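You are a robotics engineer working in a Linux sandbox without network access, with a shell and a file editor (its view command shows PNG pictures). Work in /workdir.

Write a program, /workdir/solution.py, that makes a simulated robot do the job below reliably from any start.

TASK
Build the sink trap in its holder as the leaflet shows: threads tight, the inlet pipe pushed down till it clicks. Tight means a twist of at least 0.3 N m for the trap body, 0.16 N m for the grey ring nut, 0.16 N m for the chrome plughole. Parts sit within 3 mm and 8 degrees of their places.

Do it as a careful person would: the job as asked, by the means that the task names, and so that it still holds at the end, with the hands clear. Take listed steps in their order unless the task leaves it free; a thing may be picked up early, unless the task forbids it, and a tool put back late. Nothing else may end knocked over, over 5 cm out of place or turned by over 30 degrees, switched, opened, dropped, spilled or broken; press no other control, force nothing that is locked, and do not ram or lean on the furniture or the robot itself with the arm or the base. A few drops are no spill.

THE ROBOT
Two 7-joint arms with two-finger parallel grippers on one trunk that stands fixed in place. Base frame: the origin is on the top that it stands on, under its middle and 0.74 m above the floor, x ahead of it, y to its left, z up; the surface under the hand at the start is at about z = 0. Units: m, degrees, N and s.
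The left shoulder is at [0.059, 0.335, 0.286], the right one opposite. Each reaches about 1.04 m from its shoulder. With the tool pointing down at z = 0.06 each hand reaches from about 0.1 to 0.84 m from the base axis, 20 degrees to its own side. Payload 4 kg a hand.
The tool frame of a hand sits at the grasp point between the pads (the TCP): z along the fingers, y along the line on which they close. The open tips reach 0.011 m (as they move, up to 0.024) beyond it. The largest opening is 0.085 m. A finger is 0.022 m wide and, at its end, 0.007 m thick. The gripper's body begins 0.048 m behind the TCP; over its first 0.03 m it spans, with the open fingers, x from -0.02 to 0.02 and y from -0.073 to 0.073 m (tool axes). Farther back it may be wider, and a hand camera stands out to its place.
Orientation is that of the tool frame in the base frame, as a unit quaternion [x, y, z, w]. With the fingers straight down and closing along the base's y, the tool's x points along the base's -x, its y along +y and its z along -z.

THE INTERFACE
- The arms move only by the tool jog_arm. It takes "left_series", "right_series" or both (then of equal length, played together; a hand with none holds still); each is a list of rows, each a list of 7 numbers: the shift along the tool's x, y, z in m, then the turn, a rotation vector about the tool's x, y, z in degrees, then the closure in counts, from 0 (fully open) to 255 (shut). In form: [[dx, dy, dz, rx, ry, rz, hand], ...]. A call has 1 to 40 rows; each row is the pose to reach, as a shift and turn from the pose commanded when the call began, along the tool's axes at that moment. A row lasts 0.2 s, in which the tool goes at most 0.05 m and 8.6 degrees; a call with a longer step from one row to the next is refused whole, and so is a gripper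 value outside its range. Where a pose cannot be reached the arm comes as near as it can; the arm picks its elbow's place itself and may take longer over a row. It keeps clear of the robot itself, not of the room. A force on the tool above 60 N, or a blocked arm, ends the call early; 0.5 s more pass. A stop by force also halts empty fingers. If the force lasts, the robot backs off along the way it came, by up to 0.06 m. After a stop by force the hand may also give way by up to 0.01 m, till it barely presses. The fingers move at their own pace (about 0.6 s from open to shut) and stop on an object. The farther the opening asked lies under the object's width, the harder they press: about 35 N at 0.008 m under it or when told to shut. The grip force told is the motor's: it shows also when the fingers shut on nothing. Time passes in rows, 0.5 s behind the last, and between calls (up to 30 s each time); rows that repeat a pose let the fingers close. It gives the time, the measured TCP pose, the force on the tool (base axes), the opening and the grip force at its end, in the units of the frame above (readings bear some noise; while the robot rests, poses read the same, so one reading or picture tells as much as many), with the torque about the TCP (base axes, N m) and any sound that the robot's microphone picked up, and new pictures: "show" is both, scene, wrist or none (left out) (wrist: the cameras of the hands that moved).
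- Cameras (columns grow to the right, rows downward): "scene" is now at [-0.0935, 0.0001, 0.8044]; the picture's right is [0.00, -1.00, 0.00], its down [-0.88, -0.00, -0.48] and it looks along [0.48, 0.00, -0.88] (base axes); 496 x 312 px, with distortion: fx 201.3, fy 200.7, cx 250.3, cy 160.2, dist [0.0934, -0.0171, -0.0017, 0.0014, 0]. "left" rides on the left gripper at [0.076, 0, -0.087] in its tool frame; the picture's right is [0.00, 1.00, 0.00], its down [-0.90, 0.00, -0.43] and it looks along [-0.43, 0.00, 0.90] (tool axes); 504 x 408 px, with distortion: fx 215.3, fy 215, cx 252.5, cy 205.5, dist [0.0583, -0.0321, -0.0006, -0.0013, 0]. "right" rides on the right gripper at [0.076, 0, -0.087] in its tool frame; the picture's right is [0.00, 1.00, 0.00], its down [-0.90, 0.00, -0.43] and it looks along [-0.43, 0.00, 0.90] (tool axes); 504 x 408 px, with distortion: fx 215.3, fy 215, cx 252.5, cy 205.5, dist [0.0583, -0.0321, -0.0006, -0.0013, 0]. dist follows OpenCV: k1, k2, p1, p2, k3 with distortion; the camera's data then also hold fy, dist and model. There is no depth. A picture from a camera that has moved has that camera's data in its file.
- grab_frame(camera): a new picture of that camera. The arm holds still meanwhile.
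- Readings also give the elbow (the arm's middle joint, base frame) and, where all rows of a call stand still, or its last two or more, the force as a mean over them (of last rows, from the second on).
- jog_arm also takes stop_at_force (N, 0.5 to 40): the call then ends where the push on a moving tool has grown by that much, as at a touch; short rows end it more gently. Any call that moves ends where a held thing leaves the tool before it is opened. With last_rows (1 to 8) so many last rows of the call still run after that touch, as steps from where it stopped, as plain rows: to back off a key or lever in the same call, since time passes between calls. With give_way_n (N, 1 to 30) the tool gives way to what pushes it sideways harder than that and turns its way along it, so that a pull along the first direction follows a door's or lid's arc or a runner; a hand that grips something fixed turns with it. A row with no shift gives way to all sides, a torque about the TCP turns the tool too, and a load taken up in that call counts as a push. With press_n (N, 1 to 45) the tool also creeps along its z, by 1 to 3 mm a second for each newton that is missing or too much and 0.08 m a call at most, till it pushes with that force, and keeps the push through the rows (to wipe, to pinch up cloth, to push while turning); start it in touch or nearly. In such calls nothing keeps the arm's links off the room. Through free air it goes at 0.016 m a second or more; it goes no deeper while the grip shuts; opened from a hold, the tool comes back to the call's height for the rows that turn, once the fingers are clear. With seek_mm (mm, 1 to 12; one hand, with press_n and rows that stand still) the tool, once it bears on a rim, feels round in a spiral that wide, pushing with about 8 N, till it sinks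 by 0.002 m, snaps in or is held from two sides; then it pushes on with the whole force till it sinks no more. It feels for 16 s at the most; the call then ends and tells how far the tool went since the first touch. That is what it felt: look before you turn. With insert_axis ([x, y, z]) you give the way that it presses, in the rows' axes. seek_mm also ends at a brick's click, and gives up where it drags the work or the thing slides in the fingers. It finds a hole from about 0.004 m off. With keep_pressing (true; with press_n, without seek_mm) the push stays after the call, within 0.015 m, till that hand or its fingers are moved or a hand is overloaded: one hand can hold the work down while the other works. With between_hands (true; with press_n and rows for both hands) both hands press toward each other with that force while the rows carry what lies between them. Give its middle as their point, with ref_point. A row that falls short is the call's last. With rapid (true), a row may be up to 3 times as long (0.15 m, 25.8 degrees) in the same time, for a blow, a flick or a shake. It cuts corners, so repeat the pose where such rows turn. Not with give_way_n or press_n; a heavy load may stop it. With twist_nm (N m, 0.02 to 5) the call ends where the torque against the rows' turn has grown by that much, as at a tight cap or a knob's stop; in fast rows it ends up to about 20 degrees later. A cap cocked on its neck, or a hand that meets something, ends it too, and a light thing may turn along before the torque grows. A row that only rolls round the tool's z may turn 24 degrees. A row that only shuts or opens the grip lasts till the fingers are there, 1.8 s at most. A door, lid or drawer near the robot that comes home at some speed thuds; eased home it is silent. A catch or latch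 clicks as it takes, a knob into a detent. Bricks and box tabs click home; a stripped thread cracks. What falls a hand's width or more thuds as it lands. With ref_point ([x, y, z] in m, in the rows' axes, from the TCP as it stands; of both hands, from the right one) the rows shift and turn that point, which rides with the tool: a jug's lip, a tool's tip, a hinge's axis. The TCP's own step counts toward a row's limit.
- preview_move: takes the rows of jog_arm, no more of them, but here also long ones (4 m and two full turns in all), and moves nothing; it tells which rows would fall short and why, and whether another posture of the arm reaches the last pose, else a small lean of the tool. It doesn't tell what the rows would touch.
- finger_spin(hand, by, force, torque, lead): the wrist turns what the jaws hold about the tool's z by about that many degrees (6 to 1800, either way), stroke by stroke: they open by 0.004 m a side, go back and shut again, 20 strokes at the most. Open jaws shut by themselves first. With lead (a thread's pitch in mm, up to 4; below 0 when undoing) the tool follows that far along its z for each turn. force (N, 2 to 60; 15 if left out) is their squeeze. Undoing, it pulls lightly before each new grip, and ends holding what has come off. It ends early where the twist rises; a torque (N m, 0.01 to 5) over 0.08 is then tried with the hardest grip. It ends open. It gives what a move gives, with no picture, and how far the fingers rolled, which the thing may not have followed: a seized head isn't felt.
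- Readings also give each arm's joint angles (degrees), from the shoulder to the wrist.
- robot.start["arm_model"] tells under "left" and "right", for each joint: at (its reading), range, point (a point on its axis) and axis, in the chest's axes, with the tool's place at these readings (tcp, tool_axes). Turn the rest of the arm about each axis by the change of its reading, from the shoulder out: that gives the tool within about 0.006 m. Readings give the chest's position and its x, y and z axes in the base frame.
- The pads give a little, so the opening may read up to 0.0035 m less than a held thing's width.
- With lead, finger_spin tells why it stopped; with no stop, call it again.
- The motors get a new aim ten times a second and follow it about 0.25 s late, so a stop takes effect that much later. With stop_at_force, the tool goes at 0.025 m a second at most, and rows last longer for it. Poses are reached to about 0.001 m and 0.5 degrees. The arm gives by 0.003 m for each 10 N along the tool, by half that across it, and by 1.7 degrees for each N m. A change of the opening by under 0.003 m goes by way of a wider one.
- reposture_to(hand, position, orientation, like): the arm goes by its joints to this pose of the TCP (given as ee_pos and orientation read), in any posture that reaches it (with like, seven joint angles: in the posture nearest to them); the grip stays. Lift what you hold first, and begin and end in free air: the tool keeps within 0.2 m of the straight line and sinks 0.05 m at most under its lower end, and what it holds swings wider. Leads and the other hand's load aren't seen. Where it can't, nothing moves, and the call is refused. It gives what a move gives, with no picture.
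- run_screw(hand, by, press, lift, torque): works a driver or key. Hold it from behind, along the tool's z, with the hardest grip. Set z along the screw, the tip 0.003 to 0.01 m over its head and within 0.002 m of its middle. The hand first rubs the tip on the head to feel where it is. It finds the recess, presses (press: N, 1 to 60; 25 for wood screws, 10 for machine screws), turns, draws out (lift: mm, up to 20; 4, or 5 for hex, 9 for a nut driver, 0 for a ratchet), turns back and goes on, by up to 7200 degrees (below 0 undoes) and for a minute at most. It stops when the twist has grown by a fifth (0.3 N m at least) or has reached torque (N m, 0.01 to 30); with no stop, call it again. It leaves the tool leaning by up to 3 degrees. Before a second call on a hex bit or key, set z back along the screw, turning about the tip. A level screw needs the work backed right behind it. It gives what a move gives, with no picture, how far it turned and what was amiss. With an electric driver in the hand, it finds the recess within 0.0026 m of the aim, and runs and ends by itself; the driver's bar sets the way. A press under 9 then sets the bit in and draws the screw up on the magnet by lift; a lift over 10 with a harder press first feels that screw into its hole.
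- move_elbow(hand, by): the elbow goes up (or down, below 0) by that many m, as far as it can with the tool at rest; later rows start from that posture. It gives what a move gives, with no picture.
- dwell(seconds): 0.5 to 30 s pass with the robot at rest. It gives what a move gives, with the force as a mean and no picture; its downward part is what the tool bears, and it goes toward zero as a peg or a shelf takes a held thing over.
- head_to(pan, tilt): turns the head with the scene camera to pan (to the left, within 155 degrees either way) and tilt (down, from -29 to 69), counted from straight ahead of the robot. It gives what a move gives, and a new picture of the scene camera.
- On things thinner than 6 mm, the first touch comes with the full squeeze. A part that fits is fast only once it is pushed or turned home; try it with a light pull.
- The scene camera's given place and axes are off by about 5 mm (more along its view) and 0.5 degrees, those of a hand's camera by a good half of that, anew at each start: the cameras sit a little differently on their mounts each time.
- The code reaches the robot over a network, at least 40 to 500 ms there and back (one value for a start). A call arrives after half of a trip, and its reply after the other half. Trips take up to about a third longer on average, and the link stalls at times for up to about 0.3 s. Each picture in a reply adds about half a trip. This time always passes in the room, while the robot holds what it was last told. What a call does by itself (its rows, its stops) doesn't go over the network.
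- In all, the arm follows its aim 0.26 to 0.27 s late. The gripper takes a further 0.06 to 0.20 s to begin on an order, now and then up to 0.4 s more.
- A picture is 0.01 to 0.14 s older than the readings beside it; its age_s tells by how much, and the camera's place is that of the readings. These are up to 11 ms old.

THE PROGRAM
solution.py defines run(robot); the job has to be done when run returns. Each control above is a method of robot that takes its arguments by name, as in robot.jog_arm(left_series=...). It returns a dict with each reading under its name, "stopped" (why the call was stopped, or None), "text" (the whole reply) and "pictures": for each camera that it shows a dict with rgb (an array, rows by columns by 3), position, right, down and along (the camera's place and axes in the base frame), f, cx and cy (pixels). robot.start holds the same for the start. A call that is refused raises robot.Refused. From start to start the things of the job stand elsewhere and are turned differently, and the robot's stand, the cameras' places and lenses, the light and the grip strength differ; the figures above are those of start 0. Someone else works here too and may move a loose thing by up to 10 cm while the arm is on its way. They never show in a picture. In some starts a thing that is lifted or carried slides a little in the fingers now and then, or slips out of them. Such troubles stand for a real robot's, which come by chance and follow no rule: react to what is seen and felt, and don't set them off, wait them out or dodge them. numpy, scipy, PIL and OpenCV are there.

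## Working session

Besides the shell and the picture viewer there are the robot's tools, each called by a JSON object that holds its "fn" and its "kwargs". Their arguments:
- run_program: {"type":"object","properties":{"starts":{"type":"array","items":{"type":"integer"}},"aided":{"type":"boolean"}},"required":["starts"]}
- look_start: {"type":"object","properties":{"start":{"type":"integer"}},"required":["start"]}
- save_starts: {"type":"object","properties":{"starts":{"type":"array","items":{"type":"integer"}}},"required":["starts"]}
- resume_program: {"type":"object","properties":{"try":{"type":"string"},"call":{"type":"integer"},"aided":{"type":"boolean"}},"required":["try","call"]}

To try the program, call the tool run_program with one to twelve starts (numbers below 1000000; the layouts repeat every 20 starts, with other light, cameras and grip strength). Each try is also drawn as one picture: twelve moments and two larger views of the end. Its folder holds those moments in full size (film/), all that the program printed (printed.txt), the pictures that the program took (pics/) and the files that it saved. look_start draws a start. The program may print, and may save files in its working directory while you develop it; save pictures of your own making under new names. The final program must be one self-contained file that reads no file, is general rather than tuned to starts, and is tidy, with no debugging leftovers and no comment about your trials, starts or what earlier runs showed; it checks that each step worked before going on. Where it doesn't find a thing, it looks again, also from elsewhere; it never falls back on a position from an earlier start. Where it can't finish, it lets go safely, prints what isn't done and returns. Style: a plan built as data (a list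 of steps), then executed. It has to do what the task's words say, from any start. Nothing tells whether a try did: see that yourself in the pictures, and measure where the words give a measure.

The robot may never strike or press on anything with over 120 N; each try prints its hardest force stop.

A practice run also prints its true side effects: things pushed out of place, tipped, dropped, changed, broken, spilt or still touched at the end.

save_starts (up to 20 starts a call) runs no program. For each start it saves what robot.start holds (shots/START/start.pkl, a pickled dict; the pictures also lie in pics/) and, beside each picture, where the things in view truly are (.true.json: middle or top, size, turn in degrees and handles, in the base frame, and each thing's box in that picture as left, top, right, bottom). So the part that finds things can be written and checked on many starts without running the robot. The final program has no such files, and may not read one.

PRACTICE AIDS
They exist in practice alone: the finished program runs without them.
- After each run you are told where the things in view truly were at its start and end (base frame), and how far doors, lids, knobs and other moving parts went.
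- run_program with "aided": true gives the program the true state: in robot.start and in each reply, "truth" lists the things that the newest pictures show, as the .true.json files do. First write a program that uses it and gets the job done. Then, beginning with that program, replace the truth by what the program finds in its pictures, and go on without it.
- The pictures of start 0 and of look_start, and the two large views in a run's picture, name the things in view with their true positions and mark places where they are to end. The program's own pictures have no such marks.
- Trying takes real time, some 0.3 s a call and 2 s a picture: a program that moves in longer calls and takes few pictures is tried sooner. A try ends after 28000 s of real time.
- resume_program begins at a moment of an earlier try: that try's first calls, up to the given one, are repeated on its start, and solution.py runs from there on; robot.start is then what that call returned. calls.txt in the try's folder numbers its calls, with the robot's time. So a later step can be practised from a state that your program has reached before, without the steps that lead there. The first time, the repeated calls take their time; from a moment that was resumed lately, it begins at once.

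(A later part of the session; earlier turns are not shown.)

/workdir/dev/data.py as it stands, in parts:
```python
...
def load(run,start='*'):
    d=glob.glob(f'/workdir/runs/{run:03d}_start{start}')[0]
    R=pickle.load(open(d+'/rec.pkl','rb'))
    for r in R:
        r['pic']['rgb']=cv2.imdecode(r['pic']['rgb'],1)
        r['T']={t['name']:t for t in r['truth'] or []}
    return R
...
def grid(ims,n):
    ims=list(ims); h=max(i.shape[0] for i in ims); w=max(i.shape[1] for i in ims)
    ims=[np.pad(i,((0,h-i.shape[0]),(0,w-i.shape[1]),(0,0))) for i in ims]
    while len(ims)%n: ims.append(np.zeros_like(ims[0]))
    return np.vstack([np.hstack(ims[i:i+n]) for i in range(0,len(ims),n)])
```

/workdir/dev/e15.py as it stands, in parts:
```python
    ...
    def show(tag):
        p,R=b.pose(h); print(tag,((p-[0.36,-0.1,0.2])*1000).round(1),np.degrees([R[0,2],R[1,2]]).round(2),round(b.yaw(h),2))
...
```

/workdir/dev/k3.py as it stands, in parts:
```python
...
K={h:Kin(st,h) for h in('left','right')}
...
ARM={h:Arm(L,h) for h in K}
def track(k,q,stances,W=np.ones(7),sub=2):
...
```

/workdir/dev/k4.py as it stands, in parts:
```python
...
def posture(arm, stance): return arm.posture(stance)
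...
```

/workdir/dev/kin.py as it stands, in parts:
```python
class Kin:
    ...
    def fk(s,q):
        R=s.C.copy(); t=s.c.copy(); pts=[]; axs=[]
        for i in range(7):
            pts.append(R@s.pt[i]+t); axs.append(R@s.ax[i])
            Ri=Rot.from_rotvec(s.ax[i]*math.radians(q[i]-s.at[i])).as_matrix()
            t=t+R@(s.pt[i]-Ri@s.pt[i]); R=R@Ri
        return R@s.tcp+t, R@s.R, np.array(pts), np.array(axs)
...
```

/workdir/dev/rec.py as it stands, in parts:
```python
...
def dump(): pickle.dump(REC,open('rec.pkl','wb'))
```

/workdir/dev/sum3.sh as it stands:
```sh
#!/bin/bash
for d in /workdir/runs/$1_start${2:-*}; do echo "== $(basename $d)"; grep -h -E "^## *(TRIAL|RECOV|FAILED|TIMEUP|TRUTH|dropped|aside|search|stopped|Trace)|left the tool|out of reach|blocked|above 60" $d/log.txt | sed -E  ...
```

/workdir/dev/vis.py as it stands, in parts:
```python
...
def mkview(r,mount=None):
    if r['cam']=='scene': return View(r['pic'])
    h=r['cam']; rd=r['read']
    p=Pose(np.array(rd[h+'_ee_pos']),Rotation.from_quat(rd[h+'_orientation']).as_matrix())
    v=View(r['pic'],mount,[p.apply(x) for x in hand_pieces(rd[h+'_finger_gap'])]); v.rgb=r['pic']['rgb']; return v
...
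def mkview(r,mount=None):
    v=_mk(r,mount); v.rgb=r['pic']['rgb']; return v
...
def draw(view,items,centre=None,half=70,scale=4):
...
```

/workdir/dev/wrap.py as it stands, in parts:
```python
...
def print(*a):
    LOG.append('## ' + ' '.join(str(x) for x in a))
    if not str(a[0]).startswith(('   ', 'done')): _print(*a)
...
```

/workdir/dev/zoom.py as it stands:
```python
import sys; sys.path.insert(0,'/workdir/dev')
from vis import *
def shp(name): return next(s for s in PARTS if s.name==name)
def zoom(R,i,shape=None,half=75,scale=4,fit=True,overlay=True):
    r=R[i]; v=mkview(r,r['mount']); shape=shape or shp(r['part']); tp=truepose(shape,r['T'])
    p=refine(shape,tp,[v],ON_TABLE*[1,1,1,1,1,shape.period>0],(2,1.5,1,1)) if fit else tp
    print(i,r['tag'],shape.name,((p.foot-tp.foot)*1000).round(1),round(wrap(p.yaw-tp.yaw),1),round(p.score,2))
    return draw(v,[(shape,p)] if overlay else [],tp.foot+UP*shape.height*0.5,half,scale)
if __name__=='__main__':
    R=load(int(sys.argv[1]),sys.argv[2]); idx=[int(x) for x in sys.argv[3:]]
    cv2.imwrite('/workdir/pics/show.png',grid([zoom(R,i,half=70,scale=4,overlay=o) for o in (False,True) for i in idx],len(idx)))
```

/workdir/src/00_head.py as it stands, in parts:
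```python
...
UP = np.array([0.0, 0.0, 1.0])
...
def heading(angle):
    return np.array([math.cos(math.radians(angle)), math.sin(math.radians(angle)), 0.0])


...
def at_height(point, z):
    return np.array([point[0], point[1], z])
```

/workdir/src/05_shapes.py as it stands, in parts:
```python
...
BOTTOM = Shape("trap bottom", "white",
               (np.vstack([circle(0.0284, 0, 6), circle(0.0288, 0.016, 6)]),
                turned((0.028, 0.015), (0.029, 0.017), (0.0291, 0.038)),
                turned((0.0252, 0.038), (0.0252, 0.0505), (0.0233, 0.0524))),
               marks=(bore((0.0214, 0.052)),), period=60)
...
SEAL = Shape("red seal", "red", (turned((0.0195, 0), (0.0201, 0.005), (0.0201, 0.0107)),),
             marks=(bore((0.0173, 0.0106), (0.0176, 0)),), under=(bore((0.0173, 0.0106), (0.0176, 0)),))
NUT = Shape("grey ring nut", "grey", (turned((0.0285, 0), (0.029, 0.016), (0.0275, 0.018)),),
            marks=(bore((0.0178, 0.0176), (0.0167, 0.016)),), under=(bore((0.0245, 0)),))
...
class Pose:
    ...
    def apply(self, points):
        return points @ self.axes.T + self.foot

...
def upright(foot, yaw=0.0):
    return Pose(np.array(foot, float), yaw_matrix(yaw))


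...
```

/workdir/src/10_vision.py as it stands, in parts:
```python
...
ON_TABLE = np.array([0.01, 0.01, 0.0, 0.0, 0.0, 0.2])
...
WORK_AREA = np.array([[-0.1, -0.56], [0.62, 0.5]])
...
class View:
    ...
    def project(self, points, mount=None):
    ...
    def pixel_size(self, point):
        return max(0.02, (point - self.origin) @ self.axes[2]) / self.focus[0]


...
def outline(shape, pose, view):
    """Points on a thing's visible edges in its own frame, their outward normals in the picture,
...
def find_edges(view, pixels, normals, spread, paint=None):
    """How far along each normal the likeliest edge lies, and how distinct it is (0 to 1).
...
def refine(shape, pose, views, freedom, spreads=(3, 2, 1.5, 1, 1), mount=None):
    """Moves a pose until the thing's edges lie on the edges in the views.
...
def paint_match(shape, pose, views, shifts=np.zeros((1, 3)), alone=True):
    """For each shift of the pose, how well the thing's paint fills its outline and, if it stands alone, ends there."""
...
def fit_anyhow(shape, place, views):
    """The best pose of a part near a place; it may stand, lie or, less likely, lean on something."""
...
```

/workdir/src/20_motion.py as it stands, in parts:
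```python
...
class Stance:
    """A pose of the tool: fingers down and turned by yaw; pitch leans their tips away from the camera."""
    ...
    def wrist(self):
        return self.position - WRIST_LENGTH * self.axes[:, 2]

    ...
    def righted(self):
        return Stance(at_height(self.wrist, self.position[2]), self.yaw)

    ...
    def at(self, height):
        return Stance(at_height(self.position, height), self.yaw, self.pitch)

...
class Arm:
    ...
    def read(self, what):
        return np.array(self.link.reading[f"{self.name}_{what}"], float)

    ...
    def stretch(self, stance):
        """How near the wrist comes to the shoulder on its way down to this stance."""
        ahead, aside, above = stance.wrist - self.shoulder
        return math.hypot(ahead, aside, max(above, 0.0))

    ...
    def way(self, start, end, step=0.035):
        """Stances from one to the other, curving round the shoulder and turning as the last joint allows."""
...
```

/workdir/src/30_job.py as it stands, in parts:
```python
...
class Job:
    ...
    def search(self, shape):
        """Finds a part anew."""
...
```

```bash
cd /workdir; dev/sum3.sh 035 | sed -E 's/TRUTH None\|//g; s/\|RECOVERED True [^|]*/ => OK/; s/RECOVERED True.*/=> OK/' | awk '{ if (length($0)>700) print substr($0,1,450) " ... " substr($0,length($0)-240); else print }'
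```

```text
== 035_start20
|TRIAL blue stopper 96.1|search [0.378 -0.174 0.014] 0 0 0.89|TRUTH ([0.377, -0.174, 0.014], 0, 141.0) => OK
TRIAL chrome plughole 202.2|search [0.182 -0.007 0.014] 0 0 0.7|TRUTH ([0.181, -0.007, 0.014], 0, 153.0) => OK
TRIAL inlet pipe 297.8|search [0.174 -0.197 0.036] 0 0 0.71|TRUTH ([0.174, -0.197, 0.036], 0, 103.0)|166 trials/trial/carry/glide l t345.3 p[0.3084, -0.2584, 0.1724] left hand out of reach, approached as far as the arm can: row 13 (row 13: joint 4, 6 at its end|168 trials/trial/pick/_search2/search/candidates/<lambda>/look_round/rise/move l t347.3 p[0.3088, -0.2583, 0.1767] left hand out of reach, approached as far as |169 trials/trial/pick/_search2/search/candidates/<lambda>/look_round/travel/rise/move l t349.7 p[0.3079, -0.2575, 0.1868] left hand out of reach, approached as |search [0.301 -0.241 0.036] 0 0 0.73|TRUTH ([0.301, -0.241, 0.036], 0, 120.0) => OK
TRIAL trap bottom 404.2|search [0.237 0.241 0.029] 89 16 0.59|TRUTH ([0.237, 0.241, 0.029], 90, -74.0)|aside [0.38 -0.339 0.036] 90 -59 -38|FAILED it found no way there; nothing moved
TRIAL trap body 501.8|search [0.541 0.039 0.026] 0 0 0.0|search [0.069 -0.24 0.026] 0 0 0.0|search [0.532 0.028 0.026] 0 0 0.0|search [0.089 -0.251 0.026] 0 0 0.0|search [0.572 0.48 0.029] 90 179 0.16|FAILED the trap bottom is not found
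TRIAL grey ring nut 659.3|313 trials/trial/pick/_search2/search/candidates/<lambda>/look_round/rise/move l t685.5 p[0.2284, -0.1005, 0.2979] left hand out of reach, approached as far as |search [0.221 -0.004 0.025] 137 -178 0.63|TRUTH ([0.221, -0.004, 0.025], 138, -166.0)|aside [0.357 -0.369 0.027] 70 -75 -63|FAILED it found no way there; nothing moved
TRIAL red seal 742.5|search [0.318 0.144 0.005] 0 0 0.94|TRUTH ([0.318, 0.144, 0.006], 180, 141.0) => OK|
== 035_start22
|TRIAL trap bottom 107.2|62 trials/trial/pick/_search2/search/candidates/<lambda>/look_round/rise/move l t152.0 p[0.2308, -0.0264, 0.2559] left hand out of reach, approached as far as t|63 trials/trial/pick/_search2/search/candidates/<lambda>/look_round/travel/rise/move l t153.2 p[0.2311, -0.0266, 0.2581] left hand out of reach, approached as f|search [0.185 0.119 0.026] 180 12 0.75|TRUTH ([0.186, 0.119, 0.026], 180, 103.0)|aside [0.176 -0.057 0.032] 60 -75 -93|FAILED it found no way there; nothing moved
TRIAL grey ring nut 227.7|search [0.362 0.273 0.026] 0 0 0.67|TRUTH ([0.362, 0.273, 0.026], 0, -118.0)|119 trials/trial/pick/_search2/search/candidates/<lambda>/look_round/rise/move l t303.6 p[0.4292, 0.1006, 0.297] left hand out of reach, approached as far as th|search [0.392 0.223 0.009] 180 0 0.59|TRUTH ([0.393, 0.223, 0.009], 180, 85.0)|search [0.392 0.223 0.009] 180 0 0.61|TRUTH ([0.393, 0.223, 0.009], 180, 85.0)|search [0.392 0.223 0.009] 1 ... H ([0.393, 0.223, 0.009], 180, 85.0)|search [0.392 0.223 0.009] 180 0 0.61|TRUTH ([0.393, 0.223, 0.009], 180, 85.0)|search [0.392 0.223 0.009] 180 0 0.6|TRUTH ([0.393, 0.223, 0.009], 180, 85.0)|FAILED the grey ring nut could not be picked up
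TRIAL blue stopper 786.8|search [0.207 -0.083 0.014] 0 0 0.9|TRUTH ([0.207, -0.083, 0.014], 0, -28.0) => OK
TRIAL chrome plughole 877.6|354 trials/trial/carry/glide l t901.4 p[0.3051, -0.1711, 0.1789] left hand out of reach, approached as far as the arm can: row 11 (row 11: joint 6 at its end (1|356 trials/trial/pick/_search2/search/candidates/<lambda>/look_round/rise/move l t904.0 p[0.3046, -0.1695, 0.1867] left hand out of reach, approached as far as |357 trials/trial/pick/_search2/search/candidates/<lambda>/look_round/travel/rise/move l t905.3 p[0.3066, -0.1691, 0.2086] left hand out of reach, approached as |search [0.304 -0.167 0.014] 0 0 0.63|TRUTH ([0.304, -0.168, 0.014], 0, 167.0) => OK
TRIAL inlet pipe 972.0|search [0.566 -0.295 0.021] 81 -47 0.45|search [0.581 0.14 0.036] 0 0 0.0|search [0.583 0.48 0.036] 0 0 0.0|TRUTH ([0.565, -0.295, 0.021], 81, -150.0)|aside [0.475 -0.346 0.067] 140 -75 -84|FAILED it found no way there; nothing moved|
== 035_start23
|TRIAL blue stopper 98.2|64 trials/trial/pick/_search2/search/candidates/<lambda>/look_round/rise/move l t140.9 p[0.2297, -0.1018, 0.1619] left hand out of reach, approached as far as t|65 trials/trial/pick/_search2/search/candidates/<lambda>/look_round/travel/rise/move l t142.3 p[0.2298, -0.1021, 0.1676] left hand out of reach, approached as f|search [0.225 -0.082 0.014] 0 0 0.88|TRUTH ([0.225, -0.082, 0.014], 0, 85.0) => OK
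TRIAL grey ring nut 200.5|search [0.225 -0.318 0.009] 180 0 0.62|TRUTH ([0.224, -0.318, 0.009], 180, -21.0)|aside [0.354 -0.393 0.031] 100 -75 -124|FAILED it found no way there; nothing moved
TRIAL chrome plughole 282.0|search [0.438 -0.032 0.014] 0 0 0.63|TRUTH ([0.438, -0.032, 0.014], 0, 98.0) => OK
TRIAL inlet pipe 371.1|194 trials/trial/pick/_search2/search/candidates/<lambda>/look_round/rise/move r t397.9 p[0.4309, -0.2772, 0.2827] right hand out of reach, approached as far as|195 trials/trial/pick/_search2/search/candidates/<lambda>/look_round/travel/rise/move r t399.3 p[0.4311, -0.2771, 0.2865] right hand out of reach, approached as|search [0.42 -0.277 0.021] 81 -7 0.64|TRUTH ([0.42, -0.277, 0.021], 81, -88.0)|aside [0.4 -0.33 0.067] 230 -75 106|FAILED it found no way there; nothing moved
TRIAL trap bottom 461.5|search [0.585 0.103 0.026] 180 -5 0.74|TRUTH ([0.585, 0.103, 0.026], 180, -94.0)|aside [0.41 -0.332 0.032] 130 -75 20|search [0.435 -0.35 0.029] 90 -49 0.71|TRUTH ([0.434, -0.35, 0.029], 90, 42.0)|aside [0.399 -0.342 0.034] 130 -75 -106|FAILED it found no way there; nothing moved
TRIAL red seal 680.1|search [0.142 -0.267 0.026] 0 0 0.0|search [0.568 -0.027 0.026] 0 0 0.0|search [0.282 -0.318 0.026] 180 18 0.19|search [0.12 -0.267 0.026] 0 0 0.0|search [0.594 -0.029 0.026] 0 0 0.0|FAILED the trap bottom is not found
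TRIAL trap body 865.5|search [0.174 -0.091 0.014] 134 5 0.83|TRUTH ([0.175, -0.09, 0.013], 134, 119.0)|396 trials/trial/pick/_search2/search/candidates/<lambda>/look_round/rise/move r t928.6 p[0.1798, 0.0487, 0.2504] right hand out of reach, approached as far as |397 trials/trial/pick/_search2/search/candidates/<lambda>/look_round/travel/rise/move r t930.0 p[0.1797, 0.0492, 0.2536] right hand out of reach, approached as |search [0.585 -0.033 0.036] 0 0 0.0|search [0.083 -0.243 0.036] 0 0 0.0|FAILED the trap body is not found|
== 035_start24
|TRIAL red seal 105.9|65 trials/trial/carry/glide r t165.6 p[0.2965, 0.2353, 0.1247] right hand out of reach, approached as far as the arm can: row 8 (row 8: joint 6 at its end (1 is|67 trials/trial/pick/_search2/search/candidates/<lambda>/look_round/rise/move r t168.5 p[0.2963, 0.2345, 0.1346] right hand out of reach, approached as far as t|68 trials/trial/pick/_search2/search/candidates/<lambda>/look_round/travel/rise/move r t170.2 p[0.2951, 0.2334, 0.1444] right hand out of reach, approached as f|search [0.281 0.165 0.005] 0 0 0.94|TRUTH ([0.282, 0.166, 0.006], 180, -141.0) => OK
TRIAL trap body 237.0|108 trials/trial/carry/glide r t264.3 p[0.4046, 0.1231, 0.2007] right hand out of reach, approached as far as the arm can: row 12 (row 12: joint 6 at its end (1|110 trials/trial/pick/_search2/search/candidates/<lambda>/look_round/use/park/travel/rise/move r t267.0 p[0.4049, 0.1234, 0.2134] right hand out of reach, appro|search [0.271 -0.005 0.036] 180 -133 0.77|aside [0.423 0.22 0.053] 210 -75 98|FAILED it found no way there; nothing moved
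TRIAL trap bottom 368.8|search [0.204 0.203 0.029] 94 -159 0.75|search [0.232 -0.061 0.026] 0 0 0.79|search [0.39 -0.253 0.029] 90 151 0.47|search [0.391 -0.253 0.029] 90 -29 0.73|search [0.391 -0.254 0.029] 90 -29 0.75|search [0.391 -0.253 0.029] 90 -29 0.74|search [0.391 -0.254 0.029] 90 -29 0.73|search [0.391 -0.254 0.029] 90 -30 0.74|search [0.391 -0.253 0.029] 90 -29 0.73|search [0.391 -0.254 0.029] 91 -29 0.73|search [0.391 -0.254 0.029] 90 -29 0.75|FAILED the trap bottom could not be picked up|
== 035_start25
|TRIAL red seal 93.5|search [0.16 0.01 0.005] 0 0 0.94|TRUTH ([0.161, 0.01, 0.006], 0, -64.0) => OK
TRIAL trap bottom 186.2|105 trials/trial/carry/glide l t205.4 p[0.231, -0.1053, 0.1772] left hand out of reach, approached as far as the arm can: row 9 (row 9: joint 6 at its end (1 is|107 trials/trial/pick/_search2/search/candidates/<lambda>/look_round/rise/move l t207.4 p[0.231, -0.1054, 0.1811] left hand out of reach, approached as far as t|108 trials/trial/pick/_search2/search/candidates/<lambda>/look_round/travel/rise/move l t208.7 p[0.232, -0.106, 0.185] left hand out of reach, approached as far|search [0.2 0.035 0.025] 179 148 0.7|TRUTH ([0.2, 0.035, 0.026], 180, -105.0)|aside [0.227 -0.107 0.033] 70 -75 -79|FAILED it found no way there; nothing moved
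TRIAL chrome plughole 269.5|154 trials/trial/pick/_search2/search/candidates/<lambda>/look_round/rise/move r t297.0 p[0.4532, -0.4002, 0.2569] right hand out of reach, approached as far as|155 trials/trial/pick/_search2/search/candidates/<lambda>/look_round/travel/rise/move r t298.3 p[0.4533, -0.4003, 0.2598] right hand out of reach, approached as|search [0.49 -0.404 0.014] 180 0 0.72|TRUTH ([0.491, -0.405, 0.014], 180, -88.0)|aside [0.473 -0.405 0.028] 210 -75 85|FAILED it found no way there; nothing moved
TRIAL blue stopper 351.6|search [0.244 -0.535 0.014] 180 0 0.72|TRUTH ([0.244, -0.536, 0.014], 180, 19.0)|search [0.421 -0.339 0.014] 0 0 0.88|TRUTH ([0.42, -0.34, 0.014], 0, 31.0) => OK
TRIAL grey ring nut 470.6|search [0.324 0.03 0.007] 11 -119 0.73|TRUTH ([0.324, 0.029, 0.008], 11, -107.0)|search [0.324 0.093 0.03 ] 90 91 0.64|TRUTH ([0.324, 0.092, 0.029], 90, -179.0)|search [0.464 0.006 0.009] 0 0 0.68|TRUTH ([0.464, 0.006, 0.009], 0, 113.0) => OK
TRIAL trap body 621.3|search [0.423 0.097 0.029] 93 -100 0.74|TRUTH ([0.437, 0.095, 0.026], 93, -10.0)|aside [0.45 0.159 0.073] 120 -63 -74|FAILED it found no way there; nothing moved
TRIAL inlet pipe 738.8|search [0.404 -0.261 0.021] 81 -168 0.65|TRUTH ([0.404, -0.262, 0.021], 81, -60.0)|aside [0.477 0.125 0.069] 310 30 69|search [0.474 0.128 0.021] 81 -51 0.64|TRUTH ([0.475, 0.128, 0.021], 81, 60.0)|aside [0.452 0.155 0.067] 120 -75 -78|FAILED it found no way there; nothing moved|
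== 035_start29
|TRIAL trap bottom 88.3|search [0.177 -0.002 0.026] 0 0 0.8|TRUTH ([0.177, -0.002, 0.026], 0, 64.0) => OK
TRIAL chrome plughole 192.3|search [0.36 -0.2 0.014] 0 0 0.79|TRUTH ([0.36, -0.2, 0.014], 0, 45.0) => OK
TRIAL inlet pipe 280.1|151 trials/trial/carry/glide l t313.4 p[0.1977, -0.1849, 0.0968] left hand out of reach, approached as far as the arm can: row 11 (row 11: joint 6 at its end (1|153 trials/trial/pick/_search2/search/candidates/<lambda>/look_round/rise/move l t315.4 p[0.1989, -0.1844, 0.1105] left hand out of reach, approached as far as |154 trials/trial/pick/_search2/search/candidates/<lambda>/look_round/travel/rise/move l t316.7 p[0.1985,  ... ] left hand out of reach, approached as |search [0.195 -0.196 0.021] 81 -69 0.69|TRUTH ([0.195, -0.196, 0.021], 81, 17.0)|aside [0.353 -0.343 0.067] 110 -75 -6|search [0.356 -0.352 0.036] 0 0 0.8|TRUTH ([0.356, -0.351, 0.036], 0, -4.0) => OK
TRIAL red seal 460.6|232 trials/trial/pick/_search2/search/candidates/<lambda>/look_round/rise/move l t492.8 p[0.4554, 0.2253, 0.2399] left hand out of reach, approached as far as t|233 trials/trial/pick/_search2/search/candidates/<lambda>/look_round/travel/rise/move l t494.1 p[0.4555, 0.225, 0.2424] left hand out of reach, approached as fa|search [0.364 0.26 0.005] 0 0 0.86|TRUTH ([0.364, 0.26, 0.006], 180, 11.0) => OK
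TRIAL trap body 551.4|276 trials/trial/carry/glide r t582.1 p[0.4586, 0.0909, 0.162] right hand out of reach, approached as far as the arm can: row 10 (row 10: joint 6 at its end (1 |278 trials/trial/pick/_search2/search/candidates/<lambda>/look_round/use/park/travel/rise/move r t584.4 p[0.4577, 0.0894, 0.1745] right hand out of reach, appro|search [0.395 0.136 0.029] 93 -71 0.65|TRUTH ([0.381, 0.132, 0.027], 93, -161.0)|aside [0.474 -0.315 0.074] 120 -63 -4|search [0.481 -0.325 0.036] 0 0 0.79|TRUTH ([0.469, -0.333, 0.036], 0, -144.0) => OK
TRIAL grey ring nut 794.6|search [0.23 -0.1 0.009] 0 0 0.74|TRUTH ([0.23, -0.1, 0.009], 0, 112.0) => OK
TRIAL blue stopper 886.4|search [0.234 0.124 0.014] 0 0 0.88|TRUTH ([0.233, 0.124, 0.014], 0, -61.0) => OK|
== 035_start30
|TRIAL trap bottom 92.2|search [0.36 0.016 0.026] 0 0 0.8|TRUTH ([0.36, 0.016, 0.026], 0, 20.0) => OK
TRIAL inlet pipe 202.9|search [0.348 0.09 0.005] 0 0 0.97|TRUTH ([0.348, 0.09, 0.006], 0, -80.0)|search [0.233 -0.09 0.021] 81 -77 0.62|TRUTH ([0.233, -0.09, 0.021], 81, -164.0)|aside [0.474 0.161 0.067] 120 -66 -74|FAILED it found no way there; nothing moved
TRIAL grey ring nut 313.1|search [0.228 -0.052 0.009] 0 0 0.64|TRUTH ([0.228, -0.052, 0.009], 0, -105.0) => OK
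TRIAL blue stopper 395.3|search [0.465 -0.288 0.014] 0 0 0.88|TRUTH ([0.465, -0.288, 0.014], 0, 32.0) => OK
TRIAL chrome plughole 486.7|search [0.285 -0.378 0.015] 180 151 0.67|TRUTH ([0.284, -0.378, 0.014], 180, 95.0)|aside [0.375 -0.393 0.028] 120 -75 -110|FAILED it found no way there; nothing moved
TRIAL red seal 569.4|294 trials/trial/carry/glide r t590.3 p[0.3875, 0.1152, 0.0958] right hand out of reach, approached as far as the arm can: row 10 (row 10: joint 6 at its end (1|296 trials/trial/pick/_search2/search/candidates/<lambda>/look_round/rise/move r t593.1 p[0.3857, 0.1147, 0.1345] right hand out of reach, approached as far as |297 trials/trial/pick/_search2/search/candidates/<lambda>/look_round/travel/rise/move r t594.4 p[0.3871, 0.1142, 0.1587] right hand out of reach, approached as |search [0.373 0.1 0.005] 0 0 0.95|TRUTH ([0.372, 0.1, 0.006], 0, -119.0)|search [0.251 -0.162 0.014] 180 0 0.66|TRUTH ([0.251, -0.163, 0.014], 180, 13.0) => OK
TRIAL trap body 697.0|search [0.242 0.201 0.036] 0 0 0.73|TRUTH ([0.257, 0.2, 0.036], 0, -3.0)|search [0.555 0.001 0.036] 0 0 0.0|search [0.372 0.477 0.05 ] 150 113 0.16|FAILED the inlet pipe is not found|
== 035_start31
|TRIAL trap body 94.0|65 trials/trial/carry/glide r t150.1 p[0.3853, 0.1213, 0.1099] stopped in row 18 (right hand): the held thing left the tool; the commanded pose is now the measu|search [0.373 0.145 0.043] 16 43 0.36|search [0.528 -0.039 0.036] 0 0 0.0|search [0.519 -0.163 0.036] 0 0 0.0|TRUTH ([0.369, 0.132, 0.047], 17, -116.0)|RECOVERED False ([0.368, 0.133, 0.078], 17, -116.0)
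TRIAL chrome plughole 389.7|159 trials/trial/pick/_search2/search/candidates/<lambda>/look_round/rise/move l t414.1 p[0.3286, -0.1972, 0.2784] left hand out of reach, approached as far as |161 trials/trial/pick/_search2/search/candidates/<lambda>/look_round/travel/move l t417.0 p[0.3281, -0.1948, 0.2993] left hand out of reach, approached as far a|search [0.286 -0.149 0.014] 0 0 0.58|TRUTH ([0.286, -0.148, 0.014], 0, -163.0) => OK
TRIAL trap bottom 471.0|search [0.376 0.145 0.043] 16 41 0.72|TRUTH ([0.37, 0.133, 0.047], 16, -116.0)|search [0.531 0.378 0.026] 0 0 0.0|search [0.53 0.21 0.026] 0 0 0.0|search [0.299 -0.144 0.026] 180 -26 0.28|search [0.078 0.165 0.029] 90 -45 0.61|TRUTH ([0.079, 0.165, 0.029], 90, -135.0)|aside [0.348 -0.292 0.035] 130 -60 24|FAILED it found no way there; nothing moved
TRIAL inlet pipe 734.5|search [0.237 0.014 0.03 ] 76 81 0.85|TRUTH ([0.237, 0.014, 0.03], 76, -99.0)|search [0.373 -0.113 0.021] 81 58 0.73|TRUTH ([0.373, -0.113, 0.021], 81, -38.0)|search [0.426 -0.301 0.021] 81 -44 0.77|TRUTH ([0.427, -0.301, 0.021], 81, -139.0)|aside [0.445 -0.291 0.067] 140 -66 -93|FAILED it found no way there; nothing moved
TRIAL red seal 915.4|search [0.239 -0.249 0.021] 81 155 0.68|TRUTH ([0.239, -0.249, 0.021], 81, 67.0)|search [0.302 -0.144 0.014] 0 0 0.64|TRUTH ([0.303, -0.144, 0.014], 0, -165.0)|403 trials/trial/pick/_search2/search/candidates/<lambda>/look_round/rise/move l t1021.1 p[0.2301, -0.1011, 0.2955] left hand out of reach, approached as far as|search [0.219 -0.077 0.005] 0 0 0.93|TRUTH ([0.219, -0.077, 0.006], 0, 133.0) => OK|
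```

```bash
cd /workdir && python3 - <<'E'
import re
L=open('runs/035_start30/log.txt').read().split('\n')
for l in L[-45:]:
    m=re.search(r'p\[(.*?)\] y(\S+).*F\[(.*?)\]',l)
    if m and (float(m[1].split(',')[1])>0.3): print(l.split()[0],l.split()[1][-30:],m[1],m[2],m[3],l[l.index('J['):][:120])
E
grep -h "anyhow red" runs/035*/log.txt | cut -c1-150; grep -E "sight|stopped in" runs/035_start22/log.txt | sed -n 12,22p | sed -E 's/ T\[.*J\[[^]]*\]//' | cut -c1-230;  grep -E "sight|stopped in|take/set_fingers" runs/035_start24/log.txt | tail -5 | sed -E 's/ T\[[^]]*\]//' | cut -c1-260
```

```text
409 /overview/use/park/travel/move 0.2499, 0.6214, 0.3637 150.0 0.1, -0.4, 0.8 J[-42, 4, 16, 92, -1, 84, 88] 
410 ew/overview/use/park/reposture 0.2496, 0.62, 0.3598 150.0 -0.1, -0.7, 0.1 J[-51, 4, 6, 92, 0, 83, 87] 
419 dates/look_closely/travel/move 0.3701, 0.4559, 0.3018 120.0 -0.1, -0.1, -0.4 J[-31, 5, -10, 102, 1, 73, 82] 
420 /candidates/look_closely/glide 0.3693, 0.4534, 0.1052 119.9 2.6, -1.2, 1.3 J[-32, 23, -12, 124, 8, 34, 74] 
422 /candidates/look_closely/glide 0.377, 0.4719, 0.1076 -160.2 4.5, 6.2, 6.5 J[-16, 23, 10, 122, -6, 36, 11] 
424 /candidates/look_closely/glide 0.3616, 0.4681, 0.1018 -80.0 5.6, -5.7, 3.3 J[0, 24, 32, 125, -22, 36, -52] 
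426 trials/trial/rise/move 0.3594, 0.4714, 0.2991 -79.8 0.0, -0.7, -0.4 J[9, 4, 38, 104, -3, 72, -70] 
427 withdraw/park/travel/move 0.2485, 0.6201, 0.36 150.3 0.4, 0.4, -0.1 J[-20, 5, 42, 93, -4, 84, 92] 
428 withdraw/park/reposture 0.2503, 0.62, 0.3603 150.1 0.0, -0.4, -0.1 J[-49, 4, 8, 92, 0, 84, 87] 
##    anyhow red seal [(0, 0.94), (90, 0.15), (180, 0.79)] [(1, 0.95), (51, 0.48), (179, 0.94), (1, 0.95), (29, 0.68), (179, 0.94)]
##    anyhow red seal [(0, 0.94), (90, 0.14), (180, 0.82)] [(1, 0.93), (132, 0.5), (179, 0.94), (1, 0.94), (39, 0.39), (179, 0.93)]
##    anyhow red seal [(0, 0.94), (90, 0.15), (180, 0.91)] [(0, 0.94), (123, 0.39), (180, 0.94), (0, 0.94), (34, 0.62), (180, 0.93)]
##    anyhow red seal [(0, 0.86), (90, 0.14), (180, 0.69)] [(2, 0.86), (118, 0.33), (179, 0.86), (4, 0.84), (42, 0.43), (179, 0.87)]
##    anyhow red seal [(0, 0.97), (90, 0.15), (180, 0.97)] [(0, 0.98), (58, 0.39), (180, 0.97), (1, 0.97), (20, 0.71), (180, 0.97)]
##    anyhow red seal [(0, 0.95), (90, 0.12), (180, 0.91)] [(1, 0.95), (54, 0.47), (179, 0.94), (1, 0.95), (13, 0.57), (179, 0.95)]
##    anyhow red seal [(0, 0.93), (90, 0.13), (180, 0.78)] [(0, 0.94), (127, 0.46), (179, 0.92), (1, 0.93), (28, 0.68), (180, 0.91)]
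##    sight grey ring nut 0.74
136 trials/trial/pick/take/sight/look PIC 47
##    sight grey ring nut 0.38
139 trials/trial/pick/take/sight/look PIC 48
##    sight grey ring nut 0.03
157 trials/trial/pick/take/sight/look PIC 55
##    sight grey ring nut 0.37
160 trials/trial/pick/take/sight/look PIC 56
##    sight grey ring nut 0.0
178 trials/trial/pick/take/sight/look PIC 63
##    sight grey ring nut 0.4
##    sight trap bottom 0.27
323 trials/trial/pick/take/sight/look PIC 110
##    sight trap bottom 0.26
341 trials/trial/pick/take/sight/look PIC 117
##    sight trap bottom 0.27
```

```bash
cd /workdir/dev && cat > k6.py <<'E'
from k3 import *
def sweep(arm,a,b):
    k=K[arm.name]; qa,qb=arm.posture(a),arm.posture(b)
    P=np.array([k.fk(qa+(qb-qa)*s)[0] for s in np.linspace(0,1,30)])
    d=P[-1]-P[0]; u=np.clip((P-P[0])@d/(d@d),0,1); off=np.linalg.norm(P-P[0]-u[:,None]*d,axis=1).max()
    return off,min(P[0,2],P[-1,2])-P[:,2].min(),qb
cases=[('left',[0.38,-0.339],90,-59,0),('left',[0.357,-0.369],70,-75,0),('left',[0.41,-0.332],130,-75,1),('left',[0.353,-0.343],110,-75,1),('left',[0.474,-0.315],120,-63,1),('left',[0.348,-0.292],130,-60,0),('right',[0.475,-0.346],140,-75,0)]
for h,p,y,pt,ok in cases:
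    arm=ARM[h]; s=Stance(np.array(p+[0.3]),y,pt)
    print(ok,round(arm.roll(s)),np.round(sweep(arm,s.righted,s)[:2],3),np.round(sweep(arm,s.righted.at(0.38),s)[:2],3),sweep(arm,s.righted,s)[2].round())
arm=ARM['left']
for z in (0.3,0.38,0.42):
 for pitch in (-75,-57):
  for d in (0.27,0.4,0.48):
    o=[]
    for roll in (0,20,45,70,100,130):
        w=at_height(arm.shoulder+d*heading(-30),0); s=Stance(w,roll-210,pitch); s=Stance(at_height(2*w-s.wrist,0.3),s.yaw,pitch)
        o.append('%.2f/%.3f'%sweep(arm,s.righted.at(z),s)[:2])
    print(z,pitch,d,*o)
E
python3 k6.py
```

```text
0 -38 [0.236 0.007] [0.263 0.   ] [ 52.  37.   0.  85.  99. -32. -79.]
0 -63 [0.283 0.014] [0.31 0.  ] [ 47.  50.   0.  74.  88. -60. -59.]
1 20 [0.111 0.046] [0.12  0.012] [ 70.  38.   0. 101. -33. -38.  22.]
1 -6 [0.062 0.055] [0.052 0.024] [ 64.  36.   0. 106.   9. -37.  -6.]
1 -4 [0.057 0.038] [0.055 0.007] [ 56.  36.   0.  91.  20. -10. -18.]
0 25 [0.157 0.015] [0.179 0.   ] [ 75.  28.   0. 102. -70. -22.  56.]
0 -84 [0.252 0.04 ] [0.289 0.033] [ 44.  22.   0. 139. -89. -74.  20.]
0.3 -75 0.27 0.06/0.062 0.10/0.059 0.18/0.048 0.23/0.037 0.26/0.044 0.26/0.066
0.3 -75 0.4 0.06/0.057 0.10/0.051 0.19/0.034 0.25/0.022 0.28/0.014 0.29/0.034
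0.3 -75 0.48 0.06/0.055 0.11/0.046 0.20/0.027 0.26/0.017 0.30/0.012 0.31/0.020
0.3 -57 0.27 0.04/0.037 0.12/0.021 0.20/0.011 0.25/0.007 0.28/0.005 0.29/0.010
0.3 -57 0.4 0.04/0.035 0.14/0.014 0.22/0.008 0.27/0.006 0.30/0.004 0.31/0.005
0.3 -57 0.48 0.03/0.035 0.18/0.009 0.24/0.006 0.29/0.005 0.32/0.003 0.33/0.003
0.38 -75 0.27 0.05/0.034 0.11/0.031 0.20/0.025 0.27/0.026 0.30/0.039 0.30/0.065
0.38 -75 0.4 0.04/0.027 0.11/0.019 0.21/0.004 0.28/0.003 0.31/0.011 0.31/0.034
0.38 -75 0.48 0.04/0.024 0.12/0.010 0.23/0.000 0.29/0.000 0.32/0.002 0.32/0.021
0.38 -57 0.27 0.03/0.010 0.14/0.000 0.23/0.000 0.28/0.000 0.30/0.000 0.31/0.011
0.38 -57 0.4 0.03/0.008 0.17/0.000 0.24/0.000 0.29/0.000 0.31/0.000 0.32/0.005
0.38 -57 0.48 0.02/0.007 0.21/0.000 0.27/0.000 0.31/0.000 0.33/0.000 0.34/0.003
0.42 -75 0.27 0.03/0.025 0.11/0.023 0.22/0.019 0.29/0.023 0.32/0.038 0.32/0.065
0.42 -75 0.4 0.03/0.017 0.12/0.010 0.23/0.002 0.29/0.002 0.32/0.010 0.32/0.034
0.42 -75 0.48 0.03/0.014 0.13/0.003 0.24/0.000 0.31/0.000 0.33/0.002 0.34/0.021
0.42 -57 0.27 0.02/0.004 0.14/0.000 0.24/0.000 0.29/0.000 0.31/0.000 0.32/0.011
0.42 -57 0.4 0.02/0.002 0.18/0.000 0.26/0.000 0.30/0.000 0.32/0.000 0.33/0.005
0.42 -57 0.48 0.02/0.001 0.22/0.000 0.28/0.000 0.32/0.000 0.33/0.000 0.34/0.003
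```

```bash
cd /workdir/dev && cat > k7.py <<'E'
from k3 import *
arm=ARM['left']; k=K['left']; other=ARM['right']
def gate(span,b,pitch,z=0.3):
    w=at_height(arm.shoulder+span*heading(b),0); s=Stance(w,b-180,pitch); return Stance(at_height(2*w-s.wrist,z),s.yaw,pitch)
rng=np.random.default_rng(0); T=[]
while len(T)<150:
    s=Stance(np.array([rng.uniform(.18,.49),rng.uniform(-.4,.33),rng.choice([.03,.067])]),rng.uniform(0,360),rng.choice([-75,-75,-60,-57]))
    if abs(arm.roll(s))<=130 and arm.stretch(s)>=0.255 and arm.stretch(s.at(.3))<=0.72 and np.linalg.norm((s.wrist-other.shoulder)[:2])>0.18 and not(np.any(s.wrist[:2] < WORK_AREA[0]) or np.any(s.wrist[:2] > WORK_AREA[1])): T.append(s)
for G in (gate(0.3,-50,-75),gate(0.34,-55,-75)):
  print(G.position,arm.posture(G).round()); bad=[]
  for s in T:
    q=arm.posture(G); ways=[arm.way(G,s.at(.3),0.01),arm.way(s.at(.3),s,0.01),arm.way(s,s.at(.3),0.01),arm.way(s.at(.3),G,0.01)]
    out=[]
    for w in ways:
        Q=track(k,q,w); q=Q[-1]; out.append((Q,np.linalg.norm(k.fk(q)[0]-w[-1].position)))
    Qd=out[1][0]; ms=min(arm.stretch(x) for x in ways[0])
    if abs(Qd[-1,2])>25 or Qd[:,1].max()>82 or max(e for _,e in out)>0.003 or abs(q[2])>50 or q[5]>-20: bad.append(f"r{arm.roll(s):.0f} d{arm.stretch(s):.2f} p{s.pitch} J{Qd[-1].round().astype(int)} back{q.round().astype(int)} e{max(e for _,e in out):.3f} ms{ms:.2f}")
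  print(len(bad)); print('\n'.join(bad[:14]))
E
python3 k7.py
```

```text
[ 0.444 -0.123  0.3  ] [ 50.  25.   0. 132.   0. -52.   0.]
7
r-48 d0.53 p-60 J[ 40  74 -40  87  73 -16  -8] back[ 47  24  -3 133   0 -52   1] e0.000 ms0.32
r-67 d0.46 p-57 J[ 37  64 -26 103  88 -31 -17] back[ 47  24  -3 133   0 -52   1] e0.000 ms0.32
r-64 d0.54 p-60 J[ 41  65 -27  87 102 -32 -38] back[ 47  24  -3 133   0 -52   1] e0.000 ms0.32
r114 d0.65 p-75 J[  78   84   10   51 -127  -91   44] back[ 54  24   7 133   3 -52  -4] e0.000 ms0.32
r37 d0.59 p-60 J[ 101   79   60   76 -110    6   42] back[ 49  24   0 133   1 -52   0] e0.000 ms0.32
r-77 d0.66 p-75 J[ 41  87 -12  43 105 -65 -53] back[ 47  24  -3 133   0 -52   1] e0.000 ms0.32
r-30 d0.58 p-57 J[ 34  67 -28  78  55 -12 -15] back[ 54  24   6 133   3 -52  -4] e0.000 ms0.32
[ 0.425 -0.188  0.3  ] [ 55.  28.   0. 125.   0. -48.   0.]
9
r-48 d0.53 p-60 J[ 30  89 -68  86 115   9 -30] back[ 53  27  -2 126   0 -48   1] e0.000 ms0.36
r-67 d0.46 p-57 J[ 35  65 -29 103  89 -29 -17] back[ 52  27  -3 126   0 -48   2] e0.000 ms0.35
r-64 d0.54 p-60 J[ 40  66 -30  87 104 -30 -39] back[ 52  27  -3 126   0 -48   2] e0.000 ms0.36
r114 d0.65 p-75 J[  79   84   14   51 -130  -90   45] back[ 60  27   7 126   3 -48  -5] e0.000 ms0.35
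r37 d0.59 p-60 J[ 94  71  41  76 -74  -9  20] back[ 41  29 -18 125  -5 -48  11] e0.000 ms0.36
r-64 d0.49 p-57 J[ 25  62 -29  96  98 -28 -32] back[ 50  27  -6 126  -1 -48   4] e0.000 ms0.36
r-77 d0.66 p-75 J[ 41  87 -13  43 107 -65 -53] back[ 52  27  -4 126  -1 -48   2] e0.000 ms0.36
r-66 d0.51 p-60 J[ 22  63 -27  93  99 -33 -32] back[ 47  28 -10 126  -2 -48   6] e0.000 ms0.37
r-30 d0.58 p-57 J[ 34  67 -29  78  54 -12 -13] back[ 60  27   7 126   3 -48  -5] e0.000 ms0.36
```

```bash
cd /workdir && cat > dev/t14.py <<'E'
import sys,time,pickle; sys.path.insert(0,'/workdir/dev')
from zoom import *
ims=[]
A=load(35,22); B=load(35,24)
for R,i,sh,p in ((A,47,NUT,None),(A,48,NUT,None),(B,110,BOTTOM,None)):
    j=max(k for k in range(i) if 'look_closely' in R[k]['tag'])
    vs=[mkview(R[k],R[k]['mount']) for k in (j-2,j-1,j)]
    p=fit_anyhow(sh,np.array([0.392,0.223,0] if sh is NUT else [0.391,-0.254,0]),vs)
    v=mkview(R[i],R[i]['mount']); q=refine(sh,p,[v],ON_TABLE,(2,1.5,1,1)); print(q.score,paint_match(sh,q,[v]),paint_match(sh,p,[v]),R[i]['read'][R[i]['cam']+'_ee_pos'])
    c=p.apply(UP*sh.height/2)
    a=draw(v,[(sh,p)],c,130,1.5); v.rgb=np.repeat((v.paints[sh.paint]*255).astype(np.uint8)[...,None],3,2); ims+=[a,draw(v,[],c,130,1.5)]
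cv2.imwrite('pics/show.png',grid(ims[0::2]+ims[1::2],3))
E
python3 dev/t14.py
```

```text
   anyhow grey ring nut [(0, 0.39), (90, 0.0), (180, 0.57)] [(0, 0.44), (177, 0.6), (25, 0.29), (33, 0.15), (177, 0.58)]
0.561448335647583 [0.4606545] [0.46551959] [0.3951, 0.2206, 0.0847]
   anyhow grey ring nut [(0, 0.39), (90, 0.0), (180, 0.57)] [(0, 0.44), (177, 0.6), (25, 0.29), (33, 0.15), (177, 0.58)]
0.17395532131195068 [0.02624956] [0.01104249] [0.3952, 0.2226, 0.0229]
   anyhow trap bottom [(0, 0.13), (76, 0.24), (90, 0.41), (180, 0.15)] [(2, 0.14), (90, 0.5), (90, 0.5), (177, 0.17), (21, 0.15), (81, 0.35), (89, 0.5), (159, 0.2)]
0.4103716313838959 [0.4109362] [0.40826204] [0.3993, -0.2558, 0.1037]
```

View /workdir/pics/show.png

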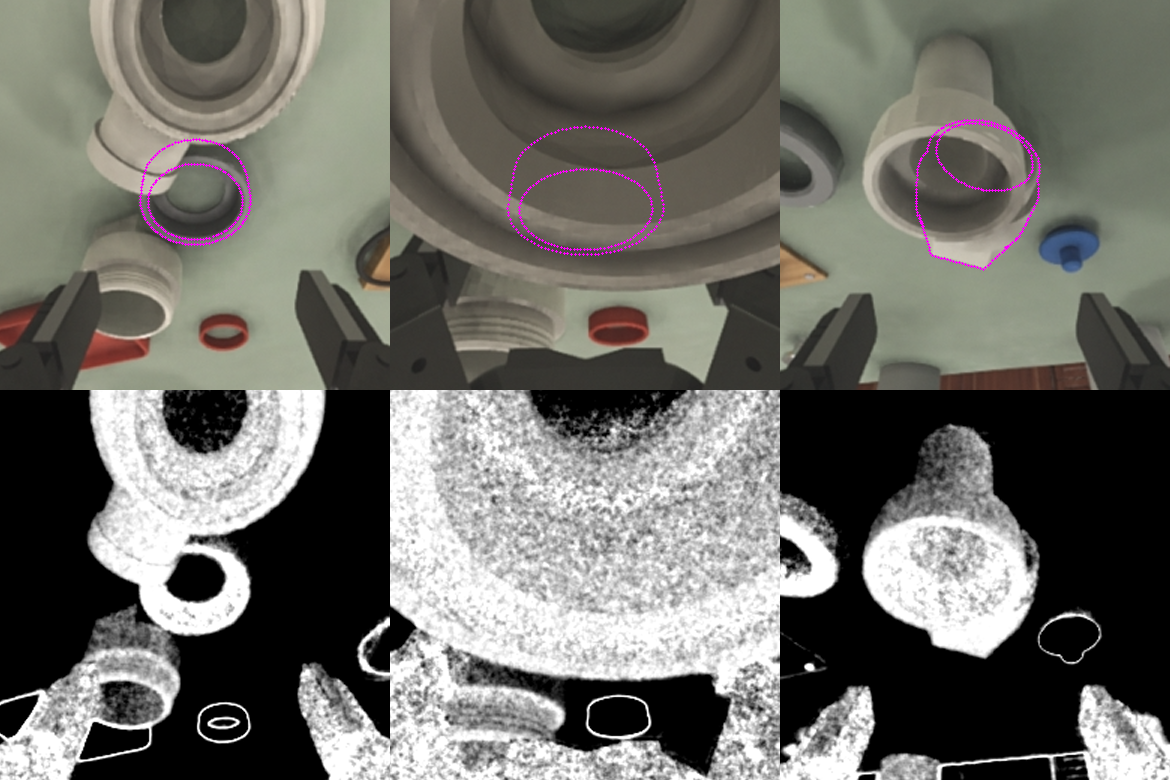

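```bash
cd /workdir && cat > dev/t15.py <<'E'
import sys,time,pickle; sys.path.insert(0,'/workdir/dev')
from zoom import *
S=[]
for run,s in ((35,20),(35,24),(35,29),(35,25),(35,30),(35,31),(34,24),(34,28)):
    R=load(run,s)
    idx=[i for i,r in enumerate(R) if 'look_closely' in r['tag'] and r['part']=='red seal' and 'red seal' in r['T'] and np.linalg.norm(np.array(r['T']['red seal']['centre'][:2])-r['read'][r['cam']+'_ee_pos'][:2])<0.07][:3]
    if idx:
        t=R[idx[0]]['T']['red seal']; print(run,s,idx,t); S.append((t,[R[i] for i in idx]))
pickle.dump(S,open('dev/seal.pkl','wb'))
ims=[draw(mkview(rs[0],rs[0]['mount']),[],np.array(t['centre']),30,5) for t,rs in S]
cv2.imwrite('pics/show.png',grid(ims,4))
E
python3 dev/t15.py
```

```text
35 20 [119, 120, 121] {'name': 'red seal', 'centre': [0.318, 0.144, 0.006], 'size': [0.04, 0.04, 0.011], 'yaw': 141.0, 'tilt': 180, 'foot_top_z': [0.0, 0.011]}
35 24 [24, 25, 26] {'name': 'red seal', 'centre': [0.282, 0.166, 0.006], 'size': [0.04, 0.04, 0.011], 'yaw': -141.0, 'tilt': 180, 'foot_top_z': [0.0, 0.011]}
35 29 [75, 76, 77] {'name': 'red seal', 'centre': [0.364, 0.26, 0.006], 'size': [0.04, 0.04, 0.011], 'yaw': 11.0, 'tilt': 180, 'foot_top_z': [0.0, 0.011]}
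35 25 [24, 25, 26] {'name': 'red seal', 'centre': [0.161, 0.01, 0.006], 'size': [0.04, 0.04, 0.011], 'yaw': -64.0, 'tilt': 0, 'foot_top_z': [0.0, 0.011]}
35 30 [98, 99, 100] {'name': 'red seal', 'centre': [0.372, 0.1, 0.006], 'size': [0.04, 0.04, 0.011], 'yaw': -119.0, 'tilt': 0, 'foot_top_z': [0.0, 0.011]}
35 31 [141, 142, 143] {'name': 'red seal', 'centre': [0.219, -0.077, 0.006], 'size': [0.04, 0.04, 0.011], 'yaw': 133.0, 'tilt': 0, 'foot_top_z': [0.0, 0.011]}
34 24 [47, 48, 49] {'name': 'red seal', 'centre': [0.331, 0.201, 0.006], 'size': [0.04, 0.04, 0.011], 'yaw': 118.0, 'tilt': 0, 'foot_top_z': [0.0, 0.011]}
34 28 [47, 48, 49] {'name': 'red seal', 'centre': [0.331, 0.199, 0.006], 'size': [0.04, 0.04, 0.011], 'yaw': 122.0, 'tilt': 0, 'foot_top_z': [0.0, 0.011]}
```

View /workdir/pics/show.png

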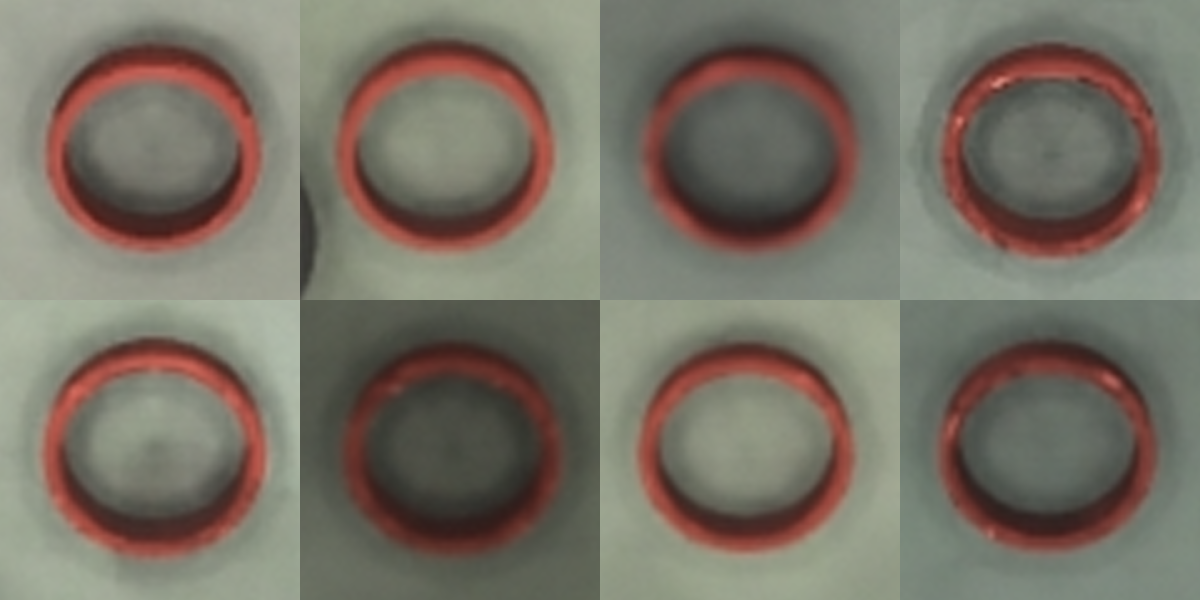

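```bash
cd /workdir && cat > dev/t16.py <<'E'
import sys,time,pickle; sys.path.insert(0,'/workdir/dev')
from zoom import *
S=pickle.load(open('dev/seal.pkl','rb'))
for t,rs in S:
    vs=[mkview(r,r['mount']) for r in rs]
    p=refine(SEAL,upright(at_height(t['centre'],0)),vs,ON_TABLE)
    out=[]
    for mode in (None,'red'):
      o=[]
      for v in vs:
        pts,n,mark=outline(SEAL,p,v); px=v.project(p.apply(pts)); off,st=find_edges(v,px,n,1.5,mode)
        away=(p.foot-v.origin)[:2]; away/=np.linalg.norm(away); c=(p.apply(pts)-p.foot)[:,:2]@away/np.linalg.norm(pts[:,:2],axis=1)
        f=lambda m:np.median(off[m])*v.pixel_size(p.foot)*1000
        o.append(f(~mark&(c>.6))+f(mark&(c>.6))-f(~mark&(c<-.6))-f(mark&(c<-.6)))
      out.append(np.round(o,2))
    z=refine(SEAL,p,vs,np.array([.01,.01,.01,0,0,0]))
    print(t['tilt'],out,np.mean(out,axis=1).round(2),(z.foot[2]*1000).round(2))
E
python3 dev/t16.py
```

```text
180 [array([-0.74, -1.05, -0.82]), array([-1.45, -1.56, -1.37])] [-0.87 -1.46] 0.47
180 [array([-0.84, -0.59, -0.73]), array([-1.51, -1.21, -1.34])] [-0.72 -1.35] 0.28
180 [array([-0.21, -0.89, -1.2 ]), array([-1.83, -2.14, -1.8 ])] [-0.77 -1.92] 0.66
0 [array([ 0.07, -0.02,  0.07]), array([-0.67, -0.78, -0.82])] [ 0.04 -0.76] -0.24
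0 [array([-0.16, -0.16, -0.23]), array([-0.43, -0.61, -0.51])] [-0.18 -0.52] -0.07
0 [array([ 0.08, -0.05, -0.42]), array([-0.94, -1.1 , -1.03])] [-0.13 -1.02] 0.37
0 [array([-0.16, -0.03, -0.07]), array([-0.81, -0.74, -0.88])] [-0.09 -0.81] 0.18
0 [array([-0.14, -0.12, -0.1 ]), array([-1.04, -0.76, -1.14])] [-0.12 -0.98] -0.17
```

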